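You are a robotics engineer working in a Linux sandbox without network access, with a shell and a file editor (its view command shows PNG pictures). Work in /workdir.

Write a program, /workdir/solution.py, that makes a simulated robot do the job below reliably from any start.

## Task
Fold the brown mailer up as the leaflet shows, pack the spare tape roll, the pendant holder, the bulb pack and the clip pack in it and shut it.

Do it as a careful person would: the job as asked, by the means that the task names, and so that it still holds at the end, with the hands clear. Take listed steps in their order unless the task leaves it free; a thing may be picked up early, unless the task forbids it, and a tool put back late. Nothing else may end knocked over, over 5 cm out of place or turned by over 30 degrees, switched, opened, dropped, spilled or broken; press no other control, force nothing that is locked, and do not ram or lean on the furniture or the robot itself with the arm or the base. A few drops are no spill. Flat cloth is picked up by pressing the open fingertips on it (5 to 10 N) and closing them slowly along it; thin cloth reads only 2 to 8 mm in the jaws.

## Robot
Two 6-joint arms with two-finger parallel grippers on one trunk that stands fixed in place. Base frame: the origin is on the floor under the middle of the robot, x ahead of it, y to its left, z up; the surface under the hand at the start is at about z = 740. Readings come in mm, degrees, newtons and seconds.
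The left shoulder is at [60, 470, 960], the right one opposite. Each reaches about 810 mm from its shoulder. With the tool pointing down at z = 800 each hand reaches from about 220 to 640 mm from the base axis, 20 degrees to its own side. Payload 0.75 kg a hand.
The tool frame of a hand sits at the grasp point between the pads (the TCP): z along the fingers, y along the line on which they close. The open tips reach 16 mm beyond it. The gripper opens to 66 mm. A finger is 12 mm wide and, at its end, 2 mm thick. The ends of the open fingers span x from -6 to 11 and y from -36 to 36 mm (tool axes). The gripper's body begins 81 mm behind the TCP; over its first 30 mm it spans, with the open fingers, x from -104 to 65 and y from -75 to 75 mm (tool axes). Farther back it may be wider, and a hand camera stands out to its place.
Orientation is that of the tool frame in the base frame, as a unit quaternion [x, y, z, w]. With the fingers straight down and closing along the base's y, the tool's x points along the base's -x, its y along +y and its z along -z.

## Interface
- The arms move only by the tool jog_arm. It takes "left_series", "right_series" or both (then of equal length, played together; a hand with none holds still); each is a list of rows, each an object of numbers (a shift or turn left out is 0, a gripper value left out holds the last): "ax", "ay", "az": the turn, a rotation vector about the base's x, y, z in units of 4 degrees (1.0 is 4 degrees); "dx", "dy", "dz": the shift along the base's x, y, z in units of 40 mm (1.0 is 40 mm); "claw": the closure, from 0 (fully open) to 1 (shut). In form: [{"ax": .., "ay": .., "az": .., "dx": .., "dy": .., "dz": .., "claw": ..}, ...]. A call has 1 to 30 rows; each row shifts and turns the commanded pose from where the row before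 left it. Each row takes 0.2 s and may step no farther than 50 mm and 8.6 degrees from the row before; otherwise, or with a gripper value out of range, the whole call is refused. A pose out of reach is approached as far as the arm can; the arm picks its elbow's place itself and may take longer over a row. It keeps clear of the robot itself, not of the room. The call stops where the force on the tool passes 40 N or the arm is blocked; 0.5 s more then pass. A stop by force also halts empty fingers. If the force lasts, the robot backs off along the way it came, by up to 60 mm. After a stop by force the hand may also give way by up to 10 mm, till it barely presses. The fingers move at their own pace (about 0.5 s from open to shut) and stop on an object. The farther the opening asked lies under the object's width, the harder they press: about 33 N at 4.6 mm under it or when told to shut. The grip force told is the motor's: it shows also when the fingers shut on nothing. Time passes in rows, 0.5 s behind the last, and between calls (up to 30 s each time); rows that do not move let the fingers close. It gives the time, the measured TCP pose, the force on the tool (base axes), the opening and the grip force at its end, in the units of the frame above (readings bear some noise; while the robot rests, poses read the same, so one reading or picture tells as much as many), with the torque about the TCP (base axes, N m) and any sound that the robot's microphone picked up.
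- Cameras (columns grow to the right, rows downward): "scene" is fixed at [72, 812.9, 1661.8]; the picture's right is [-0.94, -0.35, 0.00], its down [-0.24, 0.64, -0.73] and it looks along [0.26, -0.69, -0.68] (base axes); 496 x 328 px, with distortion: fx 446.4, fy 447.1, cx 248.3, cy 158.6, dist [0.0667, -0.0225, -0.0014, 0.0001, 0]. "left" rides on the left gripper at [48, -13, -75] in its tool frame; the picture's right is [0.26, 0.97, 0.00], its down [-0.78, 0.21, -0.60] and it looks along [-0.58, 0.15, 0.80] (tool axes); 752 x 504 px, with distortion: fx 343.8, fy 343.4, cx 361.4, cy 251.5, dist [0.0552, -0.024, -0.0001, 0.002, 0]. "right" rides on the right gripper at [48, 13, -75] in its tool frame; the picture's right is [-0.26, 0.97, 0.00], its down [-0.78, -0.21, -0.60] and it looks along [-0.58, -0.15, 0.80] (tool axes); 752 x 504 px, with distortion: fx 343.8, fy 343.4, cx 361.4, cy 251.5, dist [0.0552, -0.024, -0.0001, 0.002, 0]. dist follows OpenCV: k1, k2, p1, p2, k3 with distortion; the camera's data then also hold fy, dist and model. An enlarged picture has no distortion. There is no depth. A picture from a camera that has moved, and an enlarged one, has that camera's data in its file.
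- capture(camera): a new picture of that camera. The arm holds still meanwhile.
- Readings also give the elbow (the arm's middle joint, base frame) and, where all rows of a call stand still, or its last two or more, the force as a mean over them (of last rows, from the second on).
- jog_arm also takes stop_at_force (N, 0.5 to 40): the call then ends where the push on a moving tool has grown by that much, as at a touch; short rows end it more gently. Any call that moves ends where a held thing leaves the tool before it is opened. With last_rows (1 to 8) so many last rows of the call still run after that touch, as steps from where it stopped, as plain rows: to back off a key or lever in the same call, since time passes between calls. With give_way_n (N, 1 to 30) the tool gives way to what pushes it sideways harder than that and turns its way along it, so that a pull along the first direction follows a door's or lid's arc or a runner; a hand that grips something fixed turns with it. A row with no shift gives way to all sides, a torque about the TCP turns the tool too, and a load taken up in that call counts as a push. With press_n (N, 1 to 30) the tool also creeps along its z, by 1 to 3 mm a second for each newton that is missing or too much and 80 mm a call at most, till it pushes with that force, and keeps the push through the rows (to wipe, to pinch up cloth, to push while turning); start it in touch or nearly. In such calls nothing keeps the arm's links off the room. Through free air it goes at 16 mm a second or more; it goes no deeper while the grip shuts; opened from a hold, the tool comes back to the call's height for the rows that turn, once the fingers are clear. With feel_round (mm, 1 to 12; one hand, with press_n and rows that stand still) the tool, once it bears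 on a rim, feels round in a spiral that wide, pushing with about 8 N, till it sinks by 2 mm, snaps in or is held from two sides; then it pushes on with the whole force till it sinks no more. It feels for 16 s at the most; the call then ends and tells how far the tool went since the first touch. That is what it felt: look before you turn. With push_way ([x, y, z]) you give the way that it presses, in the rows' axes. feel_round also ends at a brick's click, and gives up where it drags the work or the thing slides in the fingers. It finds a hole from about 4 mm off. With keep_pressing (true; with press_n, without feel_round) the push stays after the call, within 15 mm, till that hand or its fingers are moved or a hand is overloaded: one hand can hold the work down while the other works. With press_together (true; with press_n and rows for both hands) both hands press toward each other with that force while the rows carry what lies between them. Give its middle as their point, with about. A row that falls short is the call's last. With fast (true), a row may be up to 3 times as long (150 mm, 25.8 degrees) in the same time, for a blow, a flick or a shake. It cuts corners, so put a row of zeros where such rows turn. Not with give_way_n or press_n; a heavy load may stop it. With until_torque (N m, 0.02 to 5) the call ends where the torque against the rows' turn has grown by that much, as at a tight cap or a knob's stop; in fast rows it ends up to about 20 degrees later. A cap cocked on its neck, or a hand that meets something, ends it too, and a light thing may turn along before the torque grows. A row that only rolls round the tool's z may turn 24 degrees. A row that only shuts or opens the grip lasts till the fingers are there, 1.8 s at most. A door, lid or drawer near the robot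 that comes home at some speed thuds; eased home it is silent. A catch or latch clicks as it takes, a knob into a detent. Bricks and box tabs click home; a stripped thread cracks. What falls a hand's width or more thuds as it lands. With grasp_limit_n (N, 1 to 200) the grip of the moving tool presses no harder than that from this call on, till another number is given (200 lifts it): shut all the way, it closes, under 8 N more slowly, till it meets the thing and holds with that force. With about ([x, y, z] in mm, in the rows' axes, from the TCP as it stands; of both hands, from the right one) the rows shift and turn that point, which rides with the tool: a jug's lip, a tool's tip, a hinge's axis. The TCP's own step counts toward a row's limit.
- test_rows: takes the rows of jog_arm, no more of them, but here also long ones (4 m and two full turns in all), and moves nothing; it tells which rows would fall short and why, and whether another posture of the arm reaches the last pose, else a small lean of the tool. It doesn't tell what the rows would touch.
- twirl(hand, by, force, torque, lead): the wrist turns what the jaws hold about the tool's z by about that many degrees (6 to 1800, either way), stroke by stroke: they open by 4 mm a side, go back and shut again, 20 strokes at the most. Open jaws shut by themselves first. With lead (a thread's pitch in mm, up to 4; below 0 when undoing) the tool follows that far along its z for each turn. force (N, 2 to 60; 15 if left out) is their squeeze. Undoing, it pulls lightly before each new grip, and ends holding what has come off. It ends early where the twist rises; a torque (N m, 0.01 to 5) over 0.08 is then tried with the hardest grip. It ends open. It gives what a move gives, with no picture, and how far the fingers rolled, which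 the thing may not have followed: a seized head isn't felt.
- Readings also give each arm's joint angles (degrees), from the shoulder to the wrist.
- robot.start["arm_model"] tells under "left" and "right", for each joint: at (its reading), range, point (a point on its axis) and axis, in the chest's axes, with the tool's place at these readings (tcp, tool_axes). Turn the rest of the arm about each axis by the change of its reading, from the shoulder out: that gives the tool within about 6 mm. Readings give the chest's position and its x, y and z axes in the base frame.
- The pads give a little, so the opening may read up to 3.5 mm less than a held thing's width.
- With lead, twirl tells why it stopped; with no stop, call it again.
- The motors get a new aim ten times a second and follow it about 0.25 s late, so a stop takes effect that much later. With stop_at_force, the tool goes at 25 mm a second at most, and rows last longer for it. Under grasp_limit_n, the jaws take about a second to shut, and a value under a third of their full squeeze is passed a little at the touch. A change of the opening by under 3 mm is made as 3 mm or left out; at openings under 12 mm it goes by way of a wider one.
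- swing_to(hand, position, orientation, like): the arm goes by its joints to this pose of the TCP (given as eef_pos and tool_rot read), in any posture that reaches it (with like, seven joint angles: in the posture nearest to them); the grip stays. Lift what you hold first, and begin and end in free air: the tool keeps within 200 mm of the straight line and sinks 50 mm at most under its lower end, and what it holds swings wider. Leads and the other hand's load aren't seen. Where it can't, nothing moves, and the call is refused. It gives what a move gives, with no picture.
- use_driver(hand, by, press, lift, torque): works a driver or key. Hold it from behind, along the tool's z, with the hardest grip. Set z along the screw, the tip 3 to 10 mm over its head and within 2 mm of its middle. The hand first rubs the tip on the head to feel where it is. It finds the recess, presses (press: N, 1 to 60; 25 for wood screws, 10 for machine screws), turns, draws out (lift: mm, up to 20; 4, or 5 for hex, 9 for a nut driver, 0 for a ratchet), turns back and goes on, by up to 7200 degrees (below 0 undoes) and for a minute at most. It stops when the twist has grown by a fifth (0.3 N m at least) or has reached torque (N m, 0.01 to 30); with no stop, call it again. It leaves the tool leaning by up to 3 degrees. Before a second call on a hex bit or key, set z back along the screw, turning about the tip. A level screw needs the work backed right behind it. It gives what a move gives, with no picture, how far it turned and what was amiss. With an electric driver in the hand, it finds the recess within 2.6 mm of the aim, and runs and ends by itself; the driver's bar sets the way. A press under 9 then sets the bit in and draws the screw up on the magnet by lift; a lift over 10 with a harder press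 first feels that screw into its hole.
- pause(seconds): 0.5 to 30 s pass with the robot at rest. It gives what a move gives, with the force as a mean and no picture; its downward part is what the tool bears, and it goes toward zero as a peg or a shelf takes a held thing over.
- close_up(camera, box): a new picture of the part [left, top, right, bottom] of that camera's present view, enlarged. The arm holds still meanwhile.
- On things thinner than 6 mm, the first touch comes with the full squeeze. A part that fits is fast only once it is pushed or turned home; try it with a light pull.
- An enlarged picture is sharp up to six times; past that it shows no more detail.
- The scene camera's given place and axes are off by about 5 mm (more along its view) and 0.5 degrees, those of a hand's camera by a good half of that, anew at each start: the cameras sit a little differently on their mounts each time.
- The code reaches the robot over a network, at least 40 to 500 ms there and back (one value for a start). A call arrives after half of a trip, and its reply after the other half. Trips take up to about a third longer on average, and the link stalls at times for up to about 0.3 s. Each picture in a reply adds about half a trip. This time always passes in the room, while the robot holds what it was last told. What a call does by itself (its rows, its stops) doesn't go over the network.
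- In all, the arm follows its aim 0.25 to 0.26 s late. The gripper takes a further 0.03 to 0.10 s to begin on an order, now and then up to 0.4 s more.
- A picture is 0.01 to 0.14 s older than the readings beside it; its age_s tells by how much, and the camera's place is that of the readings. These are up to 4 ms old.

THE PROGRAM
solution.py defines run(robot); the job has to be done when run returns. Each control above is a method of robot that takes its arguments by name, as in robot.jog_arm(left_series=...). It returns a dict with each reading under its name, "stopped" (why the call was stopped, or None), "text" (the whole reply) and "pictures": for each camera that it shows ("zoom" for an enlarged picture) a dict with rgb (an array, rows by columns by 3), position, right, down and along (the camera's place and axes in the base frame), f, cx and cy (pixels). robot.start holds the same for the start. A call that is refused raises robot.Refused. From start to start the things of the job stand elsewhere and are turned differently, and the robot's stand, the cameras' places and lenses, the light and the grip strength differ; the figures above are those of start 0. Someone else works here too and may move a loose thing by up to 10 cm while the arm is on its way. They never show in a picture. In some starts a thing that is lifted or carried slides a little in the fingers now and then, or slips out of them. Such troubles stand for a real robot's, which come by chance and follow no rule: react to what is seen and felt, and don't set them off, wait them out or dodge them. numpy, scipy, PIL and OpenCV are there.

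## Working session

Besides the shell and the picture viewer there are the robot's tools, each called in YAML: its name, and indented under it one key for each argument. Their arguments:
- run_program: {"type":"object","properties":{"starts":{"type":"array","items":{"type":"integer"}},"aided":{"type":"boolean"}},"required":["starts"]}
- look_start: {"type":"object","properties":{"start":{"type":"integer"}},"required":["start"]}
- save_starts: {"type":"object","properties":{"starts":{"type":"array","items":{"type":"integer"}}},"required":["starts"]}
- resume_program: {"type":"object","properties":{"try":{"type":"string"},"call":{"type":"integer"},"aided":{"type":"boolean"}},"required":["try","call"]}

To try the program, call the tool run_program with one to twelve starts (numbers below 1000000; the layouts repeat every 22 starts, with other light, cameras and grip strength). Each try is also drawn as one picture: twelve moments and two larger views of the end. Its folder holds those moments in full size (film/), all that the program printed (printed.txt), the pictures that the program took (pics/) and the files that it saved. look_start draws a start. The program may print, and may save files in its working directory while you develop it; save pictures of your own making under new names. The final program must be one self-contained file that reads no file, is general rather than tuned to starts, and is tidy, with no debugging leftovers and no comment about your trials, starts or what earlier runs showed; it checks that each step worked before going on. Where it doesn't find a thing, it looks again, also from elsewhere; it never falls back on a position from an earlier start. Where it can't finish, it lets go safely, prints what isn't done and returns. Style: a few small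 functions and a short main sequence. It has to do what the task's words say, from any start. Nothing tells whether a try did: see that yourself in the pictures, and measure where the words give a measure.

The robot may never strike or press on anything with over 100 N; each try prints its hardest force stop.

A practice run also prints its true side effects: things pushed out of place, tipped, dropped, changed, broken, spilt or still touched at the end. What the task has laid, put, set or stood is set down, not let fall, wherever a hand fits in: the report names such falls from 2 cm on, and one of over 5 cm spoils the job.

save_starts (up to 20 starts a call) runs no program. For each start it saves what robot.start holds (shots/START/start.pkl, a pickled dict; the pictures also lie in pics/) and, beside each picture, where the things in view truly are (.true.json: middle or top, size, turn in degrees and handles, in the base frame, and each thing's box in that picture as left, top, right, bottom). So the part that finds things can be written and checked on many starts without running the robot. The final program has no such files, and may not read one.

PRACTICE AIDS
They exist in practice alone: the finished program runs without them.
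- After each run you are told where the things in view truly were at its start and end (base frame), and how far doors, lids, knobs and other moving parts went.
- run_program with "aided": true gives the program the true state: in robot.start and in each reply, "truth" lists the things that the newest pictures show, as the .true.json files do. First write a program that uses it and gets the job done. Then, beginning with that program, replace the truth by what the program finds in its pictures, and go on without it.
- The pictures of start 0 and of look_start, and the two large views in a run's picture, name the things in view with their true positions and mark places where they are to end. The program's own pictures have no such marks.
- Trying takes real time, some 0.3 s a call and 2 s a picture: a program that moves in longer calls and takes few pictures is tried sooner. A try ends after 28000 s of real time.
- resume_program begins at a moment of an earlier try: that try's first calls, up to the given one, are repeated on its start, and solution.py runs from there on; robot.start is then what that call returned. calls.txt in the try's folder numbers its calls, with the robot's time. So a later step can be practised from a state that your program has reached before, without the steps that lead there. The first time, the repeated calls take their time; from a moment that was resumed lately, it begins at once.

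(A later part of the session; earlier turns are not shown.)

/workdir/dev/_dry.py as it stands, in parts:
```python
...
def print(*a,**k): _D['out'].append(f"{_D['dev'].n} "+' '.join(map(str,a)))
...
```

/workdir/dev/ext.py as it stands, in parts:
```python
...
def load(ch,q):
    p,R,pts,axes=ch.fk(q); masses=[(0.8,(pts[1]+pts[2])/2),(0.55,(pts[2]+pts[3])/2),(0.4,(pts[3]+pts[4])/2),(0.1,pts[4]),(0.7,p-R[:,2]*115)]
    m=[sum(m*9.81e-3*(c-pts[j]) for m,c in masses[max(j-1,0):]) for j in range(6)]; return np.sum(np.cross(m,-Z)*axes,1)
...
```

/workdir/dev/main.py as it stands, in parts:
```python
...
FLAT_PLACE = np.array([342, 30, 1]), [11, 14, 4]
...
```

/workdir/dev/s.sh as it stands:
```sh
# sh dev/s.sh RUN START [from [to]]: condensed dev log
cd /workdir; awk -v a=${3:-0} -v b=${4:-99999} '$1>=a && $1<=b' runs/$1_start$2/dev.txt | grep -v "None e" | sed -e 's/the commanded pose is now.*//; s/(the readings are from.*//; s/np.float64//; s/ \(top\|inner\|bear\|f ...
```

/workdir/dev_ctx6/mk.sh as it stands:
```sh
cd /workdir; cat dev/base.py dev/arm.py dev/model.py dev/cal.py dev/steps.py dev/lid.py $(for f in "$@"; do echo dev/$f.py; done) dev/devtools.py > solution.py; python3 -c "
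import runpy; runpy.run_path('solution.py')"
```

run_program:
  starts: [6,11,12,17,18,20,21,13]
  aided: true

```text
start 6: the program ran to its end; ended at 1829 s after 943 calls; force stops 0; side effects: none; picture: runs/069_start6/film.png
truly, at the start (base frame, mm): brown mailer middle [333.0, -27.0, 741.0], turned -75.0 degrees; spare tape roll middle [299.0, 341.0, 748.0], turned 41.0 degrees; brown mailer inside top [337.0, -26.0, 743.0], turned -75.0 degrees; pendant holder middle [492.0, 252.0, 756.0], turned -58.0 degrees; bulb pack middle [277.0, -307.0, 755.0], turned -54.0 degrees; clip pack middle [507.0, -306.0, 751.0], turned -88.0 degrees; brown mailer right wall top middle [372.0, -177.0, 741.0], turned to 0.0 degrees (shut 90.0, open 0.0); brown mailer right outer wall middle [364.0, -146.0, 741.0], turned to -0.0 degrees (shut 90.0, open 0.0); brown mailer right inner wall middle [380.0, -208.0, 741.0], turned to 0.0 degrees (shut 90.0, open 0.0); brown mailer right back ear middle [443.0, -117.0, 741.0], turned to 0.0 degrees (shut 90.0, open 0.0); brown mailer right front ear middle [280.0, -159.0, 741.0], turned to -0.0 degrees (shut 90.0, open 0.0); brown mailer right lid wing middle [524.0, -84.0, 741.0], turned to 0.0 degrees (shut 90.0, open 0.0); brown mailer back wall middle [416.0, -6.0, 741.0], turned to -0.0 degrees (shut 90.0, open 0.0); brown mailer left outer wall middle [302.0, 91.0, 741.0], turned to -0.0 degrees (shut 90.0, open 0.0); brown mailer left wall top middle [294.0, 123.0, 741.0], turned to 0.0 degrees (shut 90.0, open 0.0); brown mailer left back ear middle [385.0, 105.0, 741.0], turned to 0.0 degrees (shut 90.0, open 0.0)
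truly, at the end (base frame, mm): brown mailer right wall top middle [391.0, -96.0, 799.0], turned to 92.3 degrees (shut 90.0, open 0.0); brown mailer left wall top middle [382.0, 85.0, 800.0], turned to 88.6 degrees (shut 90.0, open 0.0); brown mailer right outer wall middle [391.0, -99.0, 771.0], turned to 89.5 degrees (shut 90.0, open 0.0); brown mailer right inner wall middle [391.0, -92.0, 771.0], turned to 87.0 degrees (shut 90.0, open 0.0); brown mailer left outer wall middle [382.0, 88.0, 771.0], turned to 89.5 degrees (shut 90.0, open 0.0); brown mailer left lid wing middle [383.0, 74.0, 776.0], turned to 96.9 degrees (shut 90.0, open 0.0)
truly, parts that move: brown mailer right wall top turns from 90 (shut) to 0 (open) degrees: 0 at the start, -4.3 to 98.2 on the way, 92.3 at the end; brown mailer right outer wall turns from 90 (shut) to 0 (open) degrees: -0 at the start, -2.7 to 90.5 on the way, 89.5 at the end; brown mailer right inner wall turns from 90 (shut) to 0 (open) degrees: 0 at the start, 0 to 109.1 on the way, 87 at the end; brown mailer right back ear turns from 90 (shut) to 0 (open) degrees: 0 at the start, -60.9 to 153.9 on the way, 89.5 at the end; brown mailer right front ear turns from 90 (shut) to 0 (open) degrees: -0 at the start, -45.6 to 172 on the way, 89.5 at the end; brown mailer right lid wing turns from 90 (shut) to 0 (open) degrees: 0 at the start, -0.1 to 172 on the way, 96.9 at the end; brown mailer back wall turns from 90 (shut) to 0 (open) degrees: -0 at the start, -0 to 162.6 on the way, 91.3 at the end; brown mailer left outer wall turns from 90 (shut) to 0 (open) degrees: -0 at the start, -0.6 to 90.4 on the way, 89.5 at the end
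943 The mailer is folded, packed and shut.

start 11: the program ran to its end; ended at 1440 s after 948 calls; force stops 0; side effects: none; picture: runs/069_start11/film.png
truly, at the start (base frame, mm): brown mailer middle [341.0, 20.0, 741.0], turned -68.0 degrees; spare tape roll middle [438.0, 314.0, 748.0], turned 45.0 degrees; brown mailer inside top [345.0, 22.0, 743.0], turned -68.0 degrees; pendant holder middle [567.0, 281.0, 756.0], turned -67.0 degrees; bulb pack middle [416.0, -295.0, 755.0], turned -118.0 degrees; clip pack middle [532.0, -299.0, 751.0], turned -57.0 degrees; brown mailer right inner wall middle [411.0, -153.0, 741.0], turned to 0.0 degrees (shut 90.0, open 0.0); brown mailer right wall top middle [399.0, -123.0, 741.0], turned to 0.0 degrees (shut 90.0, open 0.0); brown mailer right outer wall middle [387.0, -93.0, 741.0], turned to -0.0 degrees (shut 90.0, open 0.0); brown mailer right back ear middle [462.0, -54.0, 741.0], turned to 0.0 degrees (shut 90.0, open 0.0); brown mailer left back ear middle [376.0, 158.0, 741.0], turned to 0.0 degrees (shut 90.0, open 0.0); brown mailer left lid wing middle [460.0, 180.0, 741.0], turned to 0.0 degrees (shut 90.0, open 0.0); brown mailer left wall top middle [283.0, 164.0, 741.0], turned to 0.0 degrees (shut 90.0, open 0.0); brown mailer left outer wall middle [295.0, 134.0, 741.0], turned to -0.0 degrees (shut 90.0, open 0.0); brown mailer left inner wall middle [271.0, 193.0, 741.0], turned to 0.0 degrees (shut 90.0, open 0.0); brown mailer front wall middle [262.0, -12.0, 741.0], turned to 0.0 degrees (shut 90.0, open 0.0)
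truly, at the end (base frame, mm): brown mailer right wall top middle [382.0, -102.0, 799.0], turned to 91.5 degrees (shut 90.0, open 0.0); brown mailer right outer wall middle [382.0, -105.0, 771.0], turned to 89.5 degrees (shut 90.0, open 0.0); brown mailer right inner wall middle [382.0, -98.0, 771.0], turned to 87.8 degrees (shut 90.0, open 0.0); brown mailer left wall top middle [378.0, 79.0, 800.0], turned to 88.8 degrees (shut 90.0, open 0.0); brown mailer left outer wall middle [378.0, 82.0, 771.0], turned to 89.5 degrees (shut 90.0, open 0.0); brown mailer left inner wall middle [378.0, 75.0, 771.0], turned to 90.4 degrees (shut 90.0, open 0.0); brown mailer left lid wing middle [379.0, 68.0, 776.0], turned to 95.6 degrees (shut 90.0, open 0.0)
truly, parts that move: brown mailer right inner wall turns from 90 (shut) to 0 (open) degrees: 0 at the start, 0 to 105.6 on the way, 87.8 at the end; brown mailer right wall top turns from 90 (shut) to 0 (open) degrees: 0 at the start, -3.4 to 98.4 on the way, 91.5 at the end; brown mailer right outer wall turns from 90 (shut) to 0 (open) degrees: -0 at the start, -3.6 to 90.4 on the way, 89.5 at the end; brown mailer right back ear turns from 90 (shut) to 0 (open) degrees: 0 at the start, -69.4 to 151.6 on the way, 89.5 at the end; brown mailer left back ear turns from 90 (shut) to 0 (open) degrees: 0 at the start, -78.8 to 158.6 on the way, 89.5 at the end; brown mailer left lid wing turns from 90 (shut) to 0 (open) degrees: 0 at the start, 0 to 172 on the way, 95.6 at the end; brown mailer left wall top turns from 90 (shut) to 0 (open) degrees: 0 at the start, 0 to 98.2 on the way, 88.8 at the end; brown mailer left outer wall turns from 90 (shut) to 0 (open) degrees: -0 at the start, -0.5 to 90.4 on the way, 89.5 at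 the end
948 The mailer is folded, packed and shut.

start 12: the program ran to its end; ended at 1805 s after 950 calls; force stops 0; side effects: none; picture: runs/069_start12/film.png
truly, at the start (base frame, mm): brown mailer middle [327.0, -6.0, 741.0], turned -95.0 degrees; spare tape roll middle [378.0, 311.0, 748.0], turned 45.0 degrees; brown mailer inside top [331.0, -7.0, 743.0], turned -95.0 degrees; pendant holder middle [467.0, 268.0, 756.0], turned -91.0 degrees; bulb pack middle [318.0, -304.0, 755.0], turned -64.0 degrees; clip pack middle [446.0, -303.0, 751.0], turned -118.0 degrees; brown mailer right back ear middle [402.0, -128.0, 741.0], turned to 0.0 degrees (shut 90.0, open 0.0); brown mailer right wall top middle [315.0, -161.0, 741.0], turned to 0.0 degrees (shut 90.0, open 0.0); brown mailer right inner wall middle [312.0, -192.0, 741.0], turned to 0.0 degrees (shut 90.0, open 0.0); brown mailer right outer wall middle [317.0, -128.0, 741.0], turned to -0.0 degrees (shut 90.0, open 0.0); brown mailer left inner wall middle [342.0, 180.0, 741.0], turned to 0.0 degrees (shut 90.0, open 0.0); brown mailer left wall top middle [340.0, 148.0, 741.0], turned to 0.0 degrees (shut 90.0, open 0.0); brown mailer right lid wing middle [489.0, -123.0, 741.0], turned to 0.0 degrees (shut 90.0, open 0.0); brown mailer left outer wall middle [337.0, 116.0, 741.0], turned to -0.0 degrees (shut 90.0, open 0.0); brown mailer left back ear middle [420.0, 101.0, 741.0], turned to 0.0 degrees (shut 90.0, open 0.0); brown mailer right front ear middle [234.0, -114.0, 741.0], turned to -0.0 degrees (shut 90.0, open 0.0)
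truly, at the end (base frame, mm): brown mailer right wall top middle [383.0, -96.0, 799.0], turned to 92.4 degrees (shut 90.0, open 0.0); brown mailer left wall top middle [376.0, 84.0, 800.0], turned to 88.2 degrees (shut 90.0, open 0.0); brown mailer right outer wall middle [383.0, -99.0, 771.0], turned to 89.5 degrees (shut 90.0, open 0.0); brown mailer left outer wall middle [376.0, 88.0, 771.0], turned to 89.5 degrees (shut 90.0, open 0.0); brown mailer right inner wall middle [383.0, -92.0, 771.0], turned to 86.9 degrees (shut 90.0, open 0.0); brown mailer left lid wing middle [377.0, 74.0, 776.0], turned to 97.0 degrees (shut 90.0, open 0.0)
truly, parts that move: brown mailer right back ear turns from 90 (shut) to 0 (open) degrees: 0 at the start, -62.5 to 156.2 on the way, 89.5 at the end; brown mailer right wall top turns from 90 (shut) to 0 (open) degrees: 0 at the start, -3.9 to 98.5 on the way, 92.4 at the end; brown mailer right inner wall turns from 90 (shut) to 0 (open) degrees: 0 at the start, 0 to 101 on the way, 86.9 at the end; brown mailer right outer wall turns from 90 (shut) to 0 (open) degrees: -0 at the start, -2.8 to 90.4 on the way, 89.5 at the end; brown mailer left inner wall turns from 90 (shut) to 0 (open) degrees: 0 at the start, 0 to 110 on the way, 91.1 at the end; brown mailer left wall top turns from 90 (shut) to 0 (open) degrees: 0 at the start, 0 to 98.8 on the way, 88.2 at the end; brown mailer right lid wing turns from 90 (shut) to 0 (open) degrees: 0 at the start, 0 to 172 on the way, 97 at the end; brown mailer left outer wall turns from 90 (shut) to 0 (open) degrees: -0 at the start, -0.4 to 90.5 on the way, 89.5 at the end
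950 The mailer is folded, packed and shut.

start 17: the program ran to its end; ended at 1486 s after 950 calls; force stops 1, the hardest at 42 N; side effects: none; picture: runs/069_start17/film.png
truly, at the start (base frame, mm): brown mailer middle [361.0, -25.0, 741.0], turned -112.0 degrees; spare tape roll middle [409.0, 278.0, 748.0], turned 56.0 degrees; brown mailer inside top [365.0, -26.0, 743.0], turned -112.0 degrees; pendant holder middle [330.0, 219.0, 756.0], turned -53.0 degrees; bulb pack middle [260.0, -316.0, 755.0], turned -103.0 degrees; clip pack middle [400.0, -300.0, 751.0], turned -119.0 degrees; brown mailer right back ear middle [395.0, -163.0, 741.0], turned to 0.0 degrees (shut 90.0, open 0.0); brown mailer right lid wing middle [479.0, -185.0, 741.0], turned to 0.0 degrees (shut 90.0, open 0.0); brown mailer right inner wall middle [290.0, -197.0, 741.0], turned to 0.0 degrees (shut 90.0, open 0.0); brown mailer right wall top middle [302.0, -168.0, 741.0], turned to 0.0 degrees (shut 90.0, open 0.0); brown mailer right outer wall middle [315.0, -138.0, 741.0], turned to -0.0 degrees (shut 90.0, open 0.0); brown mailer left front ear middle [327.0, 113.0, 741.0], turned to -0.0 degrees (shut 90.0, open 0.0); brown mailer left outer wall middle [408.0, 88.0, 741.0], turned to -0.0 degrees (shut 90.0, open 0.0); brown mailer left wall top middle [420.0, 118.0, 741.0], turned to 0.0 degrees (shut 90.0, open 0.0); brown mailer left inner wall middle [432.0, 148.0, 741.0], turned to 0.0 degrees (shut 90.0, open 0.0); brown mailer back wall middle [440.0, -58.0, 741.0], turned to -0.0 degrees (shut 90.0, open 0.0)
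truly, at the end (base frame, mm): brown mailer right wall top middle [389.0, -91.0, 799.0], turned to 92.1 degrees (shut 90.0, open 0.0); brown mailer left wall top middle [379.0, 90.0, 800.0], turned to 88.1 degrees (shut 90.0, open 0.0); brown mailer right outer wall middle [389.0, -94.0, 771.0], turned to 89.5 degrees (shut 90.0, open 0.0); brown mailer right inner wall middle [389.0, -87.0, 771.0], turned to 87.2 degrees (shut 90.0, open 0.0); brown mailer left outer wall middle [378.0, 93.0, 771.0], turned to 89.5 degrees (shut 90.0, open 0.0); brown mailer left inner wall middle [379.0, 86.0, 771.0], turned to 91.1 degrees (shut 90.0, open 0.0); brown mailer left lid wing middle [380.0, 79.0, 776.0], turned to 95.9 degrees (shut 90.0, open 0.0)
truly, parts that move: brown mailer right back ear turns from 90 (shut) to 0 (open) degrees: 0 at the start, -64.5 to 161.7 on the way, 89.5 at the end; brown mailer right lid wing turns from 90 (shut) to 0 (open) degrees: 0 at the start, 0 to 172 on the way, 95.8 at the end; brown mailer right inner wall turns from 90 (shut) to 0 (open) degrees: 0 at the start, 0 to 109.7 on the way, 87.2 at the end; brown mailer right wall top turns from 90 (shut) to 0 (open) degrees: 0 at the start, -4.1 to 98.3 on the way, 92.1 at the end; brown mailer right outer wall turns from 90 (shut) to 0 (open) degrees: -0 at the start, -4.2 to 90.4 on the way, 89.5 at the end; brown mailer left front ear turns from 90 (shut) to 0 (open) degrees: -0 at the start, -77.3 to 171.3 on the way, 89.5 at the end; brown mailer left outer wall turns from 90 (shut) to 0 (open) degrees: -0 at the start, -0.1 to 90.5 on the way, 89.5 at the end; brown mailer left wall top turns from 90 (shut) to 0 (open) degrees: 0 at the start, 0 to 94.7 on the way, 88.1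 at the end
950 The mailer is folded, packed and shut.

start 18: the program ran to its end; ended at 1732 s after 977 calls; force stops 0; side effects: none; picture: runs/069_start18/film.png
truly, at the start (base frame, mm): brown mailer middle [337.0, 35.0, 741.0], turned -96.0 degrees; spare tape roll middle [367.0, 341.0, 748.0], turned 29.0 degrees; brown mailer inside top [341.0, 34.0, 743.0], turned -96.0 degrees; pendant holder middle [451.0, 358.0, 756.0], turned -108.0 degrees; bulb pack middle [269.0, -301.0, 755.0], turned -60.0 degrees; clip pack middle [449.0, -279.0, 751.0], turned -89.0 degrees; brown mailer right wall top middle [320.0, -119.0, 741.0], turned to 0.0 degrees (shut 90.0, open 0.0); brown mailer right outer wall middle [324.0, -87.0, 741.0], turned to -0.0 degrees (shut 90.0, open 0.0); brown mailer right inner wall middle [317.0, -151.0, 741.0], turned to 0.0 degrees (shut 90.0, open 0.0); brown mailer right back ear middle [408.0, -88.0, 741.0], turned to 0.0 degrees (shut 90.0, open 0.0); brown mailer left wall top middle [353.0, 189.0, 741.0], turned to 0.0 degrees (shut 90.0, open 0.0); brown mailer left outer wall middle [350.0, 157.0, 741.0], turned to -0.0 degrees (shut 90.0, open 0.0); brown mailer left inner wall middle [357.0, 220.0, 741.0], turned to 0.0 degrees (shut 90.0, open 0.0); brown mailer right front ear middle [241.0, -70.0, 741.0], turned to -0.0 degrees (shut 90.0, open 0.0); brown mailer left back ear middle [433.0, 140.0, 741.0], turned to 0.0 degrees (shut 90.0, open 0.0); brown mailer left front ear middle [265.0, 158.0, 741.0], turned to -0.0 degrees (shut 90.0, open 0.0)
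truly, at the end (base frame, mm): brown mailer right wall top middle [385.0, -98.0, 799.0], turned to 91.7 degrees (shut 90.0, open 0.0); brown mailer left wall top middle [380.0, 82.0, 800.0], turned to 87.5 degrees (shut 90.0, open 0.0); brown mailer right outer wall middle [386.0, -102.0, 771.0], turned to 89.5 degrees (shut 90.0, open 0.0); brown mailer right inner wall middle [385.0, -95.0, 771.0], turned to 87.5 degrees (shut 90.0, open 0.0); brown mailer left outer wall middle [380.0, 85.0, 771.0], turned to 89.5 degrees (shut 90.0, open 0.0); brown mailer left inner wall middle [380.0, 78.0, 771.0], turned to 91.8 degrees (shut 90.0, open 0.0); brown mailer left lid wing middle [381.0, 71.0, 776.0], turned to 96.9 degrees (shut 90.0, open 0.0)
truly, parts that move: brown mailer right wall top turns from 90 (shut) to 0 (open) degrees: 0 at the start, -4.5 to 98.8 on the way, 91.7 at the end; brown mailer right outer wall turns from 90 (shut) to 0 (open) degrees: -0 at the start, -3.9 to 90.5 on the way, 89.5 at the end; brown mailer right inner wall turns from 90 (shut) to 0 (open) degrees: 0 at the start, 0 to 109.5 on the way, 87.5 at the end; brown mailer right back ear turns from 90 (shut) to 0 (open) degrees: 0 at the start, -68.4 to 152 on the way, 89.5 at the end; brown mailer left wall top turns from 90 (shut) to 0 (open) degrees: 0 at the start, 0 to 98.8 on the way, 87.5 at the end; brown mailer left outer wall turns from 90 (shut) to 0 (open) degrees: -0 at the start, -0.2 to 90.4 on the way, 89.5 at the end; brown mailer left inner wall turns from 90 (shut) to 0 (open) degrees: 0 at the start, 0 to 105.2 on the way, 91.8 at the end; brown mailer right front ear turns from 90 (shut) to 0 (open) degrees: -0 at the start, -42.7 to 172 on the way, 89.5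 at the end
977 The mailer is folded, packed and shut.

start 20: the program ran to its end; ended at 1579 s after 944 calls; force stops 0; side effects: none; picture: runs/069_start20/film.png
truly, at the start (base frame, mm): brown mailer middle [371.0, -36.0, 741.0], turned -119.0 degrees; spare tape roll middle [277.0, 285.0, 748.0], turned 49.0 degrees; brown mailer inside top [375.0, -38.0, 743.0], turned -119.0 degrees; pendant holder middle [448.0, 248.0, 756.0], turned -121.0 degrees; bulb pack middle [397.0, -319.0, 755.0], turned -50.0 degrees; clip pack middle [539.0, -288.0, 751.0], turned -47.0 degrees; brown mailer left front ear middle [354.0, 106.0, 741.0], turned to -0.0 degrees (shut 90.0, open 0.0); brown mailer right outer wall middle [312.0, -143.0, 741.0], turned to -0.0 degrees (shut 90.0, open 0.0); brown mailer right wall top middle [296.0, -171.0, 741.0], turned to 0.0 degrees (shut 90.0, open 0.0); brown mailer right inner wall middle [281.0, -199.0, 741.0], turned to 0.0 degrees (shut 90.0, open 0.0); brown mailer left outer wall middle [431.0, 71.0, 741.0], turned to -0.0 degrees (shut 90.0, open 0.0); brown mailer right back ear middle [389.0, -177.0, 741.0], turned to 0.0 degrees (shut 90.0, open 0.0); brown mailer left wall top middle [447.0, 100.0, 741.0], turned to 0.0 degrees (shut 90.0, open 0.0); brown mailer front wall middle [297.0, 6.0, 741.0], turned to 0.0 degrees (shut 90.0, open 0.0); brown mailer left inner wall middle [462.0, 127.0, 741.0], turned to 0.0 degrees (shut 90.0, open 0.0); brown mailer right front ear middle [242.0, -95.0, 741.0], turned to -0.0 degrees (shut 90.0, open 0.0)
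truly, at the end (base frame, mm): brown mailer right wall top middle [388.0, -91.0, 799.0], turned to 92.3 degrees (shut 90.0, open 0.0); brown mailer left wall top middle [379.0, 89.0, 800.0], turned to 88.3 degrees (shut 90.0, open 0.0); brown mailer right outer wall middle [388.0, -94.0, 771.0], turned to 89.5 degrees (shut 90.0, open 0.0); brown mailer right inner wall middle [388.0, -87.0, 771.0], turned to 87.0 degrees (shut 90.0, open 0.0); brown mailer left outer wall middle [379.0, 93.0, 771.0], turned to 89.5 degrees (shut 90.0, open 0.0); brown mailer left lid wing middle [380.0, 79.0, 776.0], turned to 96.2 degrees (shut 90.0, open 0.0)
truly, parts that move: brown mailer left front ear turns from 90 (shut) to 0 (open) degrees: -0 at the start, -75.9 to 167.9 on the way, 89.5 at the end; brown mailer right outer wall turns from 90 (shut) to 0 (open) degrees: -0 at the start, -4.1 to 90.4 on the way, 89.5 at the end; brown mailer right wall top turns from 90 (shut) to 0 (open) degrees: 0 at the start, -4.1 to 98.2 on the way, 92.3 at the end; brown mailer right inner wall turns from 90 (shut) to 0 (open) degrees: 0 at the start, 0 to 106.3 on the way, 87 at the end; brown mailer left outer wall turns from 90 (shut) to 0 (open) degrees: -0 at the start, -0.3 to 90.5 on the way, 89.5 at the end; brown mailer right back ear turns from 90 (shut) to 0 (open) degrees: 0 at the start, -45.2 to 151.3 on the way, 89.5 at the end; brown mailer left wall top turns from 90 (shut) to 0 (open) degrees: 0 at the start, 0 to 94.9 on the way, 88.3 at the end; brown mailer front wall turns from 90 (shut) to 0 (open) degrees: 0 at the start, 0 to 161.8 on the way, 89.2 at the end
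944 The mailer is folded, packed and shut.

start 21: the program ran to its end; ended at 1399 s after 910 calls; force stops 0; side effects: none; picture: runs/069_start21/film.png
truly, at the start (base frame, mm): brown mailer middle [332.0, 23.0, 741.0], turned -88.0 degrees; spare tape roll middle [372.0, 321.0, 748.0], turned 73.0 degrees; brown mailer inside top [336.0, 23.0, 743.0], turned -88.0 degrees; pendant holder middle [460.0, 289.0, 756.0], turned -75.0 degrees; bulb pack middle [328.0, -321.0, 755.0], turned -71.0 degrees; clip pack middle [422.0, -297.0, 751.0], turned -90.0 degrees; brown mailer left outer wall middle [328.0, 145.0, 741.0], turned to -0.0 degrees (shut 90.0, open 0.0); brown mailer left wall top middle [327.0, 178.0, 741.0], turned to 0.0 degrees (shut 90.0, open 0.0); brown mailer right inner wall middle [338.0, -164.0, 741.0], turned to 0.0 degrees (shut 90.0, open 0.0); brown mailer right wall top middle [337.0, -132.0, 741.0], turned to 0.0 degrees (shut 90.0, open 0.0); brown mailer left inner wall middle [326.0, 209.0, 741.0], turned to 0.0 degrees (shut 90.0, open 0.0); brown mailer right outer wall middle [336.0, -100.0, 741.0], turned to -0.0 degrees (shut 90.0, open 0.0); brown mailer left front ear middle [244.0, 135.0, 741.0], turned to -0.0 degrees (shut 90.0, open 0.0); brown mailer left back ear middle [413.0, 140.0, 741.0], turned to 0.0 degrees (shut 90.0, open 0.0); brown mailer right front ear middle [252.0, -95.0, 741.0], turned to -0.0 degrees (shut 90.0, open 0.0); brown mailer right back ear middle [420.0, -89.0, 741.0], turned to 0.0 degrees (shut 90.0, open 0.0)
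truly, at the end (base frame, mm): brown mailer right wall top middle [394.0, -99.0, 799.0], turned to 92.4 degrees (shut 90.0, open 0.0); brown mailer left wall top middle [385.0, 81.0, 800.0], turned to 89.8 degrees (shut 90.0, open 0.0); brown mailer right outer wall middle [394.0, -102.0, 771.0], turned to 89.5 degrees (shut 90.0, open 0.0); brown mailer right inner wall middle [394.0, -95.0, 771.0], turned to 86.9 degrees (shut 90.0, open 0.0); brown mailer left outer wall middle [385.0, 84.0, 771.0], turned to 89.5 degrees (shut 90.0, open 0.0); brown mailer left lid wing middle [386.0, 71.0, 776.0], turned to 95.7 degrees (shut 90.0, open 0.0)
truly, parts that move: brown mailer left outer wall turns from 90 (shut) to 0 (open) degrees: -0 at the start, -1.9 to 90.4 on the way, 89.5 at the end; brown mailer left wall top turns from 90 (shut) to 0 (open) degrees: 0 at the start, 0 to 98.9 on the way, 89.8 at the end; brown mailer right inner wall turns from 90 (shut) to 0 (open) degrees: 0 at the start, 0 to 106.4 on the way, 86.9 at the end; brown mailer right wall top turns from 90 (shut) to 0 (open) degrees: 0 at the start, -3.8 to 99.2 on the way, 92.4 at the end; brown mailer left inner wall turns from 90 (shut) to 0 (open) degrees: 0 at the start, 0 to 110.6 on the way, 89.5 at the end; brown mailer right outer wall turns from 90 (shut) to 0 (open) degrees: -0 at the start, -1.4 to 90.4 on the way, 89.5 at the end; brown mailer left front ear turns from 90 (shut) to 0 (open) degrees: -0 at the start, -76.3 to 168 on the way, 89.5 at the end; brown mailer left back ear turns from 90 (shut) to 0 (open) degrees: 0 at the start, -78.8 to 164.3 on the way, 89.5 at the end
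910 The mailer is folded, packed and shut.

start 13: the program ran to its end; ended at 1486 s after 938 calls; force stops 0; side effects: none; picture: runs/069_start13/film.png
truly, at the start (base frame, mm): brown mailer middle [342.0, -2.0, 741.0], turned -79.0 degrees; spare tape roll middle [335.0, 346.0, 748.0], turned 62.0 degrees; brown mailer inside top [346.0, -1.0, 743.0], turned -79.0 degrees; pendant holder middle [542.0, 233.0, 756.0], turned -69.0 degrees; bulb pack middle [413.0, -310.0, 755.0], turned -80.0 degrees; clip pack middle [509.0, -315.0, 751.0], turned -84.0 degrees; brown mailer right outer wall middle [366.0, -122.0, 741.0], turned to -0.0 degrees (shut 90.0, open 0.0); brown mailer right front ear middle [282.0, -131.0, 741.0], turned to -0.0 degrees (shut 90.0, open 0.0); brown mailer right wall top middle [372.0, -154.0, 741.0], turned to 0.0 degrees (shut 90.0, open 0.0); brown mailer right inner wall middle [378.0, -185.0, 741.0], turned to 0.0 degrees (shut 90.0, open 0.0); brown mailer right back ear middle [447.0, -98.0, 741.0], turned to 0.0 degrees (shut 90.0, open 0.0); brown mailer front wall middle [259.0, -18.0, 741.0], turned to 0.0 degrees (shut 90.0, open 0.0); brown mailer back wall middle [427.0, 14.0, 741.0], turned to -0.0 degrees (shut 90.0, open 0.0); brown mailer right lid wing middle [529.0, -71.0, 741.0], turned to 0.0 degrees (shut 90.0, open 0.0); brown mailer left front ear middle [238.0, 95.0, 741.0], turned to -0.0 degrees (shut 90.0, open 0.0); brown mailer left outer wall middle [319.0, 118.0, 741.0], turned to -0.0 degrees (shut 90.0, open 0.0)
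truly, at the end (base frame, mm): brown mailer right wall top middle [385.0, -92.0, 799.0], turned to 92.2 degrees (shut 90.0, open 0.0); brown mailer left wall top middle [372.0, 88.0, 800.0], turned to 89.5 degrees (shut 90.0, open 0.0); brown mailer right outer wall middle [386.0, -96.0, 771.0], turned to 89.5 degrees (shut 90.0, open 0.0); brown mailer right inner wall middle [385.0, -88.0, 771.0], turned to 87.1 degrees (shut 90.0, open 0.0); brown mailer left outer wall middle [372.0, 91.0, 771.0], turned to 89.5 degrees (shut 90.0, open 0.0); brown mailer left inner wall middle [372.0, 84.0, 771.0], turned to 89.7 degrees (shut 90.0, open 0.0); brown mailer left lid wing middle [373.0, 77.0, 776.0], turned to 96.1 degrees (shut 90.0, open 0.0)
truly, parts that move: brown mailer right outer wall turns from 90 (shut) to 0 (open) degrees: -0 at the start, -3.4 to 90.4 on the way, 89.5 at the end; brown mailer right front ear turns from 90 (shut) to 0 (open) degrees: -0 at the start, -63.5 to 172 on the way, 89.5 at the end; brown mailer right wall top turns from 90 (shut) to 0 (open) degrees: 0 at the start, -3.2 to 99.3 on the way, 92.2 at the end; brown mailer right inner wall turns from 90 (shut) to 0 (open) degrees: 0 at the start, 0 to 105.8 on the way, 87.1 at the end; brown mailer right back ear turns from 90 (shut) to 0 (open) degrees: 0 at the start, -78.8 to 155.5 on the way, 89.5 at the end; brown mailer front wall turns from 90 (shut) to 0 (open) degrees: 0 at the start, 0 to 161.8 on the way, 89.2 at the end; brown mailer back wall turns from 90 (shut) to 0 (open) degrees: -0 at the start, -0 to 162.7 on the way, 91.3 at the end; brown mailer right lid wing turns from 90 (shut) to 0 (open) degrees: 0 at the start, 0 to 172 on the way, 96.1 at the end
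938 The mailer is folded, packed and shut.
```

```bash
cd /workdir
mkdir -p dev_069; cp dev/*.py dev/*.sh dev_069/; for s in 6 11 12 13 17 18 20 21; do echo "== $s"; cat runs/069_start$s/printed.txt | cut -c1-200 | head; grep -iE "fail|stopped|FAULT|: " runs/069_start$s/dev.txt | cut -c1-170 | head -8; done; cat dev/devtools.py; cat dev/mk.sh
```

```text
== 6
943 The mailer is folded, packed and shut.
== 11
948 The mailer is folded, packed and shut.
== 12
950 The mailer is folded, packed and shut.
559 FAULT latch
559 folding the left side: injected
== 13
938 The mailer is folded, packed and shut.
== 17
950 The mailer is folded, packed and shut.
129   !stopped ['centre:1405', 'slide:1403', 'drag:848', 'move:294'] stopped in row 1 (left hand): the force on the tool passed its limit a
129 sliding the mailer into place: a move was stopped: stopped in row 1 (left hand): the force on the tool passed its limit at 42 N (the readings are from after the stop)
== 18
977 The mailer is folded, packed and shut.
626 FAULT latch
626 folding the right side: injected
653 folding the right side: the side is caught
== 20
944 The mailer is folded, packed and shut.
== 21
910 The mailer is folded, packed and shut.


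# ---------------------------------------------------------------- development only
import os, traceback, io, sys, pickle, builtins, time
np.set_printoptions(precision=1, suppress=True, linewidth=200)
_L = {'back wall':(56.5,0),'front wall':(-56.5,0),'left outer wall':(0,93.3),'right outer wall':(0,-93.3)}
_N = {'back wall':'back','front wall':'front','lid':'lid','tuck flap':'tuck'}
for _s in ('left','right'):
    for _a,_b in (('outer wall','outer'),('wall top','top'),('inner wall','inner'),('back ear','bear'),('front ear','fear'),('lid wing','wing')):
        _N[f'{_s} {_a}']=_b+_s[0].upper()
_D={'out':[],'dev':None,'depth':0,'places':None,'T':{}}
def print(*a,**k): _D['out'].append(f"{_D['dev'].n} "+' '.join(map(str,a)))
class Dev:
    def __init__(s, robot):
        s.r=robot; s.start=robot.start; s.Refused=robot.Refused; s.n=0; s.truth=robot.start.get('truth',[]); s.log=[]
    def __getattr__(s,k):
        def f(**a):
            out=getattr(s.r,k)(**a); s.n+=1
            if 'truth' in out: s.truth=out['truth']; _D['T'].update({t['name']:t for t in s.truth})
            fr=[f'{f.name}:{f.lineno}' for f in traceback.extract_stack() if f.filename==main.__code__.co_filename and f.name not in('f','call','play','run','main','<lambda>','<listcomp>','<genexpr>','until','observe_')][-4:]
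            rig=_D.get('rig'); tips={a.name:(*a.pose(a.goal),a.push.copy()) for a in rig.arms} if rig else None
            s.log.append((s.n,k,a,dict({x:y for x,y in out.items() if x not in('pictures','text')},where=fr,goal=tips)))
            if out.get('stopped') and 'left the tool' not in out['stopped']: print('  !stopped',fr,out['stopped'][:70])
            if out.get('heard'): print('  !heard',fr[-2:],out['heard'])
            return out
        return f
def tpose(T):
    A=[];B=[];y0=None
    for t in T:
        n=t['name'][13:]
        if 'pivot' in t and n in _L: A.append(_L[n]);B.append(t['pivot'][:2])
        if t['name']=='brown mailer': A.append((0,0));B.append(t['centre'][:2]);y0=t['yaw']+90;c0=t['centre'][:2]
    if y0 is None: return np.zeros(3)
    A=np.array(A,float);B=np.array(B)
    return least_squares(lambda x:np.r_[(on_table(x,A)[:,:2]-B).ravel(),x[2]-y0],[*c0,y0]).x
def ckpt(rig,box):
    r=rig.robot
    pickle.dump((r.n,rig.clicks,box.__dict__,_D['places'],[{k:(v.__dict__ if isinstance(v,Chain) else v) for k,v in a.__dict__.items()} for a in rig.arms]),open(f'ck_{r.n}.pkl','wb'))
def restore(robot,path):
    n,clicks,b,places,arms=pickle.load(open(path,'rb')); rig=Rig.__new__(Rig); rig.robot=robot; rig.clicks=clicks; robot.n=n; rig.arms=[]
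    for s in arms:
        a=Arm.__new__(Arm); a.__dict__.update(s)
        for k in('nominal','true'): c=Chain.__new__(Chain); c.__dict__.update(s[k]); setattr(a,k,c)
        rig.arms.append(a)
    rig.left,rig.right=rig.working=rig.arms; box=Mailer(b['pose'],b['angles']); _D.update(places=places,rig=rig,box=box); return rig,box,places
_observe,_track,_find_item,_fit_arm,_calibrate,_clear,_run,_init=observe,track,find_item,fit_arm,calibrate,clear_table,run,Rig.__init__
def _init2(s,robot): _init(s,robot); _D['rig']=s
Rig.__init__=_init2
def track(box,pics,**ranges):
    before=(box.pose.copy(),dict(box.angles)); t0=time.time(); n=_track(box,pics,**ranges); T=list(_D['T'].values())
    seen={_N[t['name'][13:]]:t['now'] for t in T if 'now' in t}; tp=tpose(T); _D['box']=box
    pickle.dump(dict(pics=[{k:v for k,v in p.items() if k not in('maps','card')} for p in pics],before=before,pose=tp,angles={**box.angles,**seen},seen=seen,ranges=ranges,est=(box.pose.copy(),dict(box.angles))),open(f"sync_{_D['dev'].n}.pkl",'wb'))
    fr=[f.name for f in traceback.extract_stack() if f.name not in('track','observe','until','<lambda>')][-1]
    show=lambda k,a: f"{k}={a:.0f}"+(f"({seen[k]:.0f})" if k in seen and abs(seen[k]-a)>2.5 else '' if k in seen else '?')
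    print(fr,len(pics),n,np.round(box.pose).astype(int),'e',box.pose-tp if T else '',*[show(k,a) for k,a in box.angles.items() if k in ranges or abs(a-before[1][k])>4 or abs(a-seen.get(k,a))>4.5])
    return n
def observe(rig,box,*arms,**ranges):
    _D['T']={}; _observe(rig,box,*arms,**ranges)
    if not arms: ckpt(rig,box)
def find_item(pic,name,floor=0):
    p=_find_item(pic,name,floor); t=[t for t in _D['dev'].truth if t['name'].endswith(name)]; t=t[0] if t else None
    _D.setdefault('items',[]).append((_D['dev'].n,name,{k:v for k,v in pic.items() if k not in('maps','card')},p,t))
    if p is not None or t: print('item',name,p,'e',np.r_[p[:2]-t['centre'][:2],((p[2]-t['yaw']+90)%180-90)*('pack' in name)] if t and p is not None else t and t['centre'])
    return p
def fit_arm(arm,views): _D['fit']=(len(views),_fit_arm(arm,views)); _D['views'+arm.name]=views; return _D['fit'][1]
def calibrate(rig,arm,box): _D['fit']=None; ok=_calibrate(rig,arm,box); print('cal',arm.name,ok,_D['fit'],arm.true.err); return ok
def clear_table(rig): _D['places']=_clear(rig); return _D['places']
def main(robot): _run(robot)
def run(robot):
    dev=_D['dev']=Dev(robot)
    try: main(dev)
    except Exception: print('CRASH',[f'{f.name}:{f.lineno}' for f in traceback.extract_tb(sys.exc_info()[2])][1:],traceback.format_exc().splitlines()[-1][:150])
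    pickle.dump(dev.log,open('log.pkl','wb')); pickle.dump(_D.get('items',[]),open('items.pkl','wb')); open('dev.txt','w').write('\n'.join(_D['out'])+'\n'); builtins.print(_D['out'][-1][:150])
# sh dev/mk.sh [expN]: dev build (expN defines main(robot)); sh dev/mk.sh final: the program itself
cd /workdir; F="base arm model mailer cal track items steps lid carry main"
cat $(for f in $F; do echo dev/$f.py; done) > dev/_core.py
grep -v '# dev$' dev/_core.py > solution.py; cp dev/_core.py dev/_dry.py
if [ "$1" != final ]; then for o in solution.py dev/_dry.py; do cat dev/devtools.py $(for f in "$@"; do echo dev/$f.py; done) >> $o; done; fi
python3 -c "
import runpy; runpy.run_path('solution.py')"
```

View /workdir/runs/069_start17/film.png

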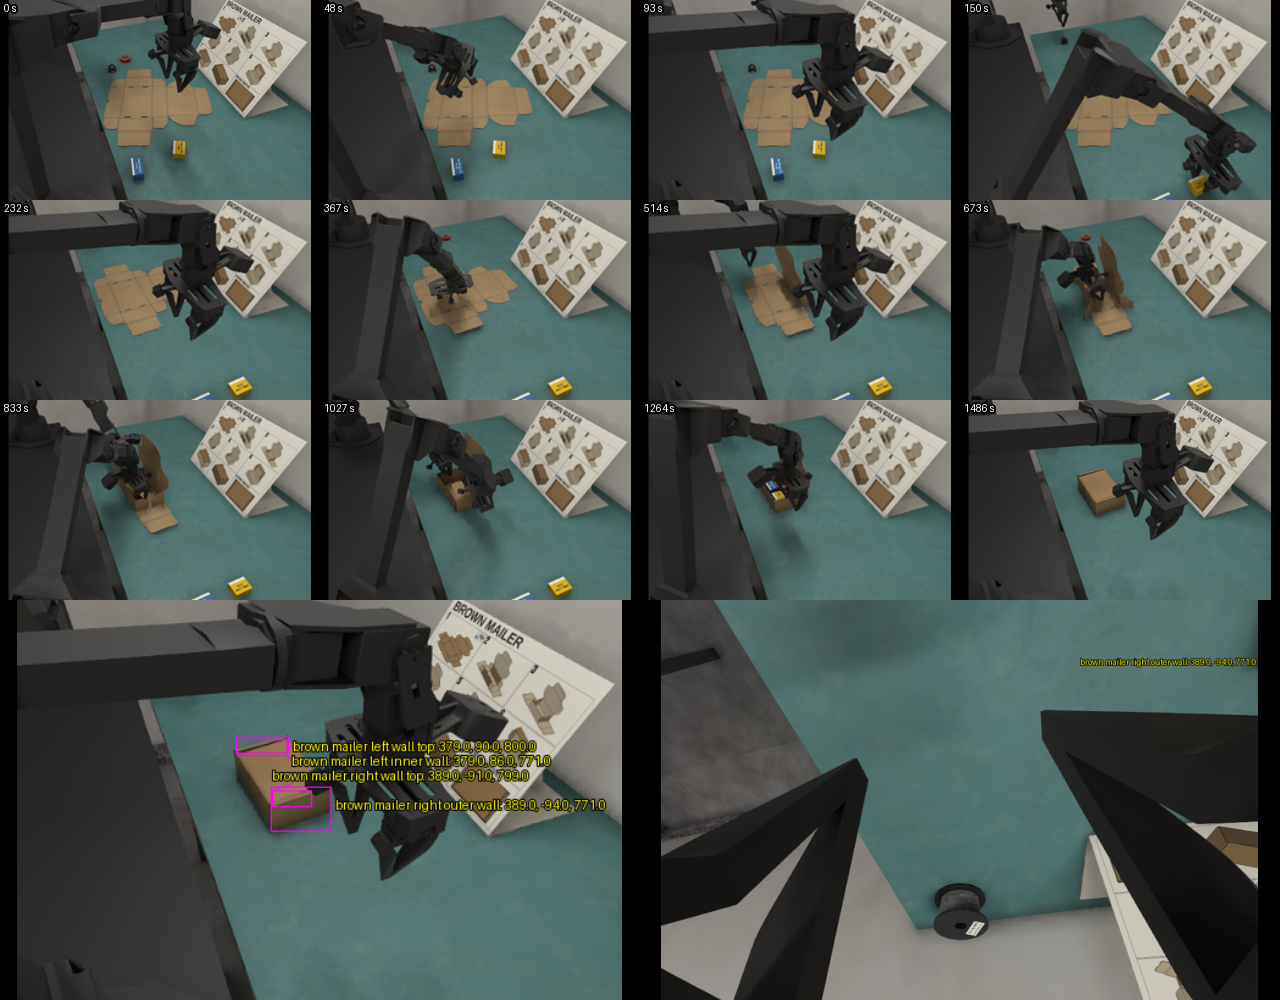

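```bash
cd /workdir; cat > dev/end.py <<'E'
"""last true state of a run's starts (aided runs)"""
import sys,glob,pickle,numpy as np
for d in sorted(glob.glob(f'/workdir/runs/{sys.argv[1]}_start*')):
    T={};when={}
    for n,k,a,o in pickle.load(open(d+'/log.pkl','rb')):
        for t in o.get('truth',[]): T[t['name']]=t; when[t['name']]=n
    b=T['brown mailer']; out=[d[-11:],n]
    for k in('lid','tuck flap','front wall','back wall','left lid wing','right lid wing'):
        t=T.get('brown mailer '+k); out.append(f"{k[:7]}={t['now']:.1f}@{when['brown mailer '+k]}")
    print(*out)
    print('    ',*[f"{k[-11:-5]}{np.round(np.array(t.get('centre',t.get('top')))-[*b['centre'][:2],740]).astype(int)}@{when[k]}" for k,t in T.items() if 'mailer' not in k and any(w in k for w in('tape','pendant','bulb','clip'))])
E
python3 dev/end.py 069; sh dev/s.sh 069 17 100 180 | grep -v " item " | cut -c1-200; ls runs/*/*leaf* runs/*/pics/*zoom* 2>/dev/null | head; ls *.png dev/*.png 2>/dev/null | head -20
```

```text
069_start11 948 lid=91.5@947 tuck fl=88.1@947 front w=89.2@947 back wa=90.9@947 left li=95.6@946 right l=95.5@948
     e tape[23 30 11]@948 dant h[ 27 -37  19]@948 bulb[-27  30  18]@948 clip[-20 -34  14]@948
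069_start12 950 lid=91.1@949 tuck fl=88.5@949 front w=89.2@949 back wa=91.2@949 left li=97.0@950 right l=97.0@950
     e tape[23 32 11]@950 dant h[ 34 -36  19]@950 bulb[-26  28  18]@950 clip[-19 -33  14]@950
069_start13 938 lid=91.1@937 tuck fl=88.5@937 front w=89.2@937 back wa=91.3@937 left li=96.1@936 right l=96.1@938
     e tape[22 32 11]@938 dant h[ 32 -37  19]@938 bulb[-24  30  18]@938 clip[-16 -32  14]@938
069_start17 950 lid=91.1@949 tuck fl=88.5@949 front w=89.1@949 back wa=91.3@949 left li=95.9@948 right l=95.8@950
     e tape[24 32 11]@950 dant h[ 31 -37  19]@950 bulb[-22  30  18]@950 clip[-15 -33  14]@950
069_start18 977 lid=91.1@976 tuck fl=88.4@976 front w=89.2@976 back wa=91.2@976 left li=96.9@977 right l=96.8@977
     e tape[26 29 11]@977 dant h[ 31 -37  19]@977 bulb[-24  31  18]@977 clip[-19 -33  14]@977
069_start20 944 lid=91.1@943 tuck fl=88.5@943 front w=89.2@943 back wa=91.3@943 left li=96.2@944 right l=96.3@944
     e tape[23 30 11]@944 dant h[ 29 -35  19]@941 bulb[-25  30  18]@944 clip[-17 -32  14]@944
069_start21 910 lid=91.1@909 tuck fl=88.5@909 front w=89.2@909 back wa=91.3@909 left li=95.7@908 right l=96.3@910
     e tape[25 32 11]@910 dant h[ 33 -37  19]@910 bulb[-25  30  18]@910 clip[-17 -33  14]@910
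/069_start6 943 lid=91.1@942 tuck fl=88.5@942 front w=89.2@942 back wa=91.3@942 left li=96.9@943 right l=96.9@943
     e tape[23 31 11]@940 dant h[ 32 -36  19]@943 bulb[-26  30  18]@943 clip[-18 -32  14]@943
116 fold_tray 2 459 [363 -28 -23] e [ 1.6 -3.2 -0.5]
129 !stopped ['centre:1405', 'slide:1403', 'drag:848', 'move:294'] stopped in row 1 (left hand): the force on the tool passed its limit a
129 sliding the mailer into place: a move was stopped: stopped in row 1 (left hand): the force on the tool passed its limit at 42 N 
143 centre 2 430 [349 22 -4] e [ 1.4 -3.2 -0.6]
165 centre 2 420 [346 26 -1] e [ 1.3 -3. -0.3]
runs/003_start4/pics/003_zoom.json
runs/003_start4/pics/003_zoom.png
runs/003_start4/pics/004_zoom.json
runs/003_start4/pics/004_zoom.png
runs/004_start4/pics/004_zoom.json
runs/004_start4/pics/004_zoom.png
runs/004_start4/pics/005_zoom.json
runs/004_start4/pics/005_zoom.png
runs/004_start4/pics/006_zoom.json
runs/004_start4/pics/006_zoom.png
```

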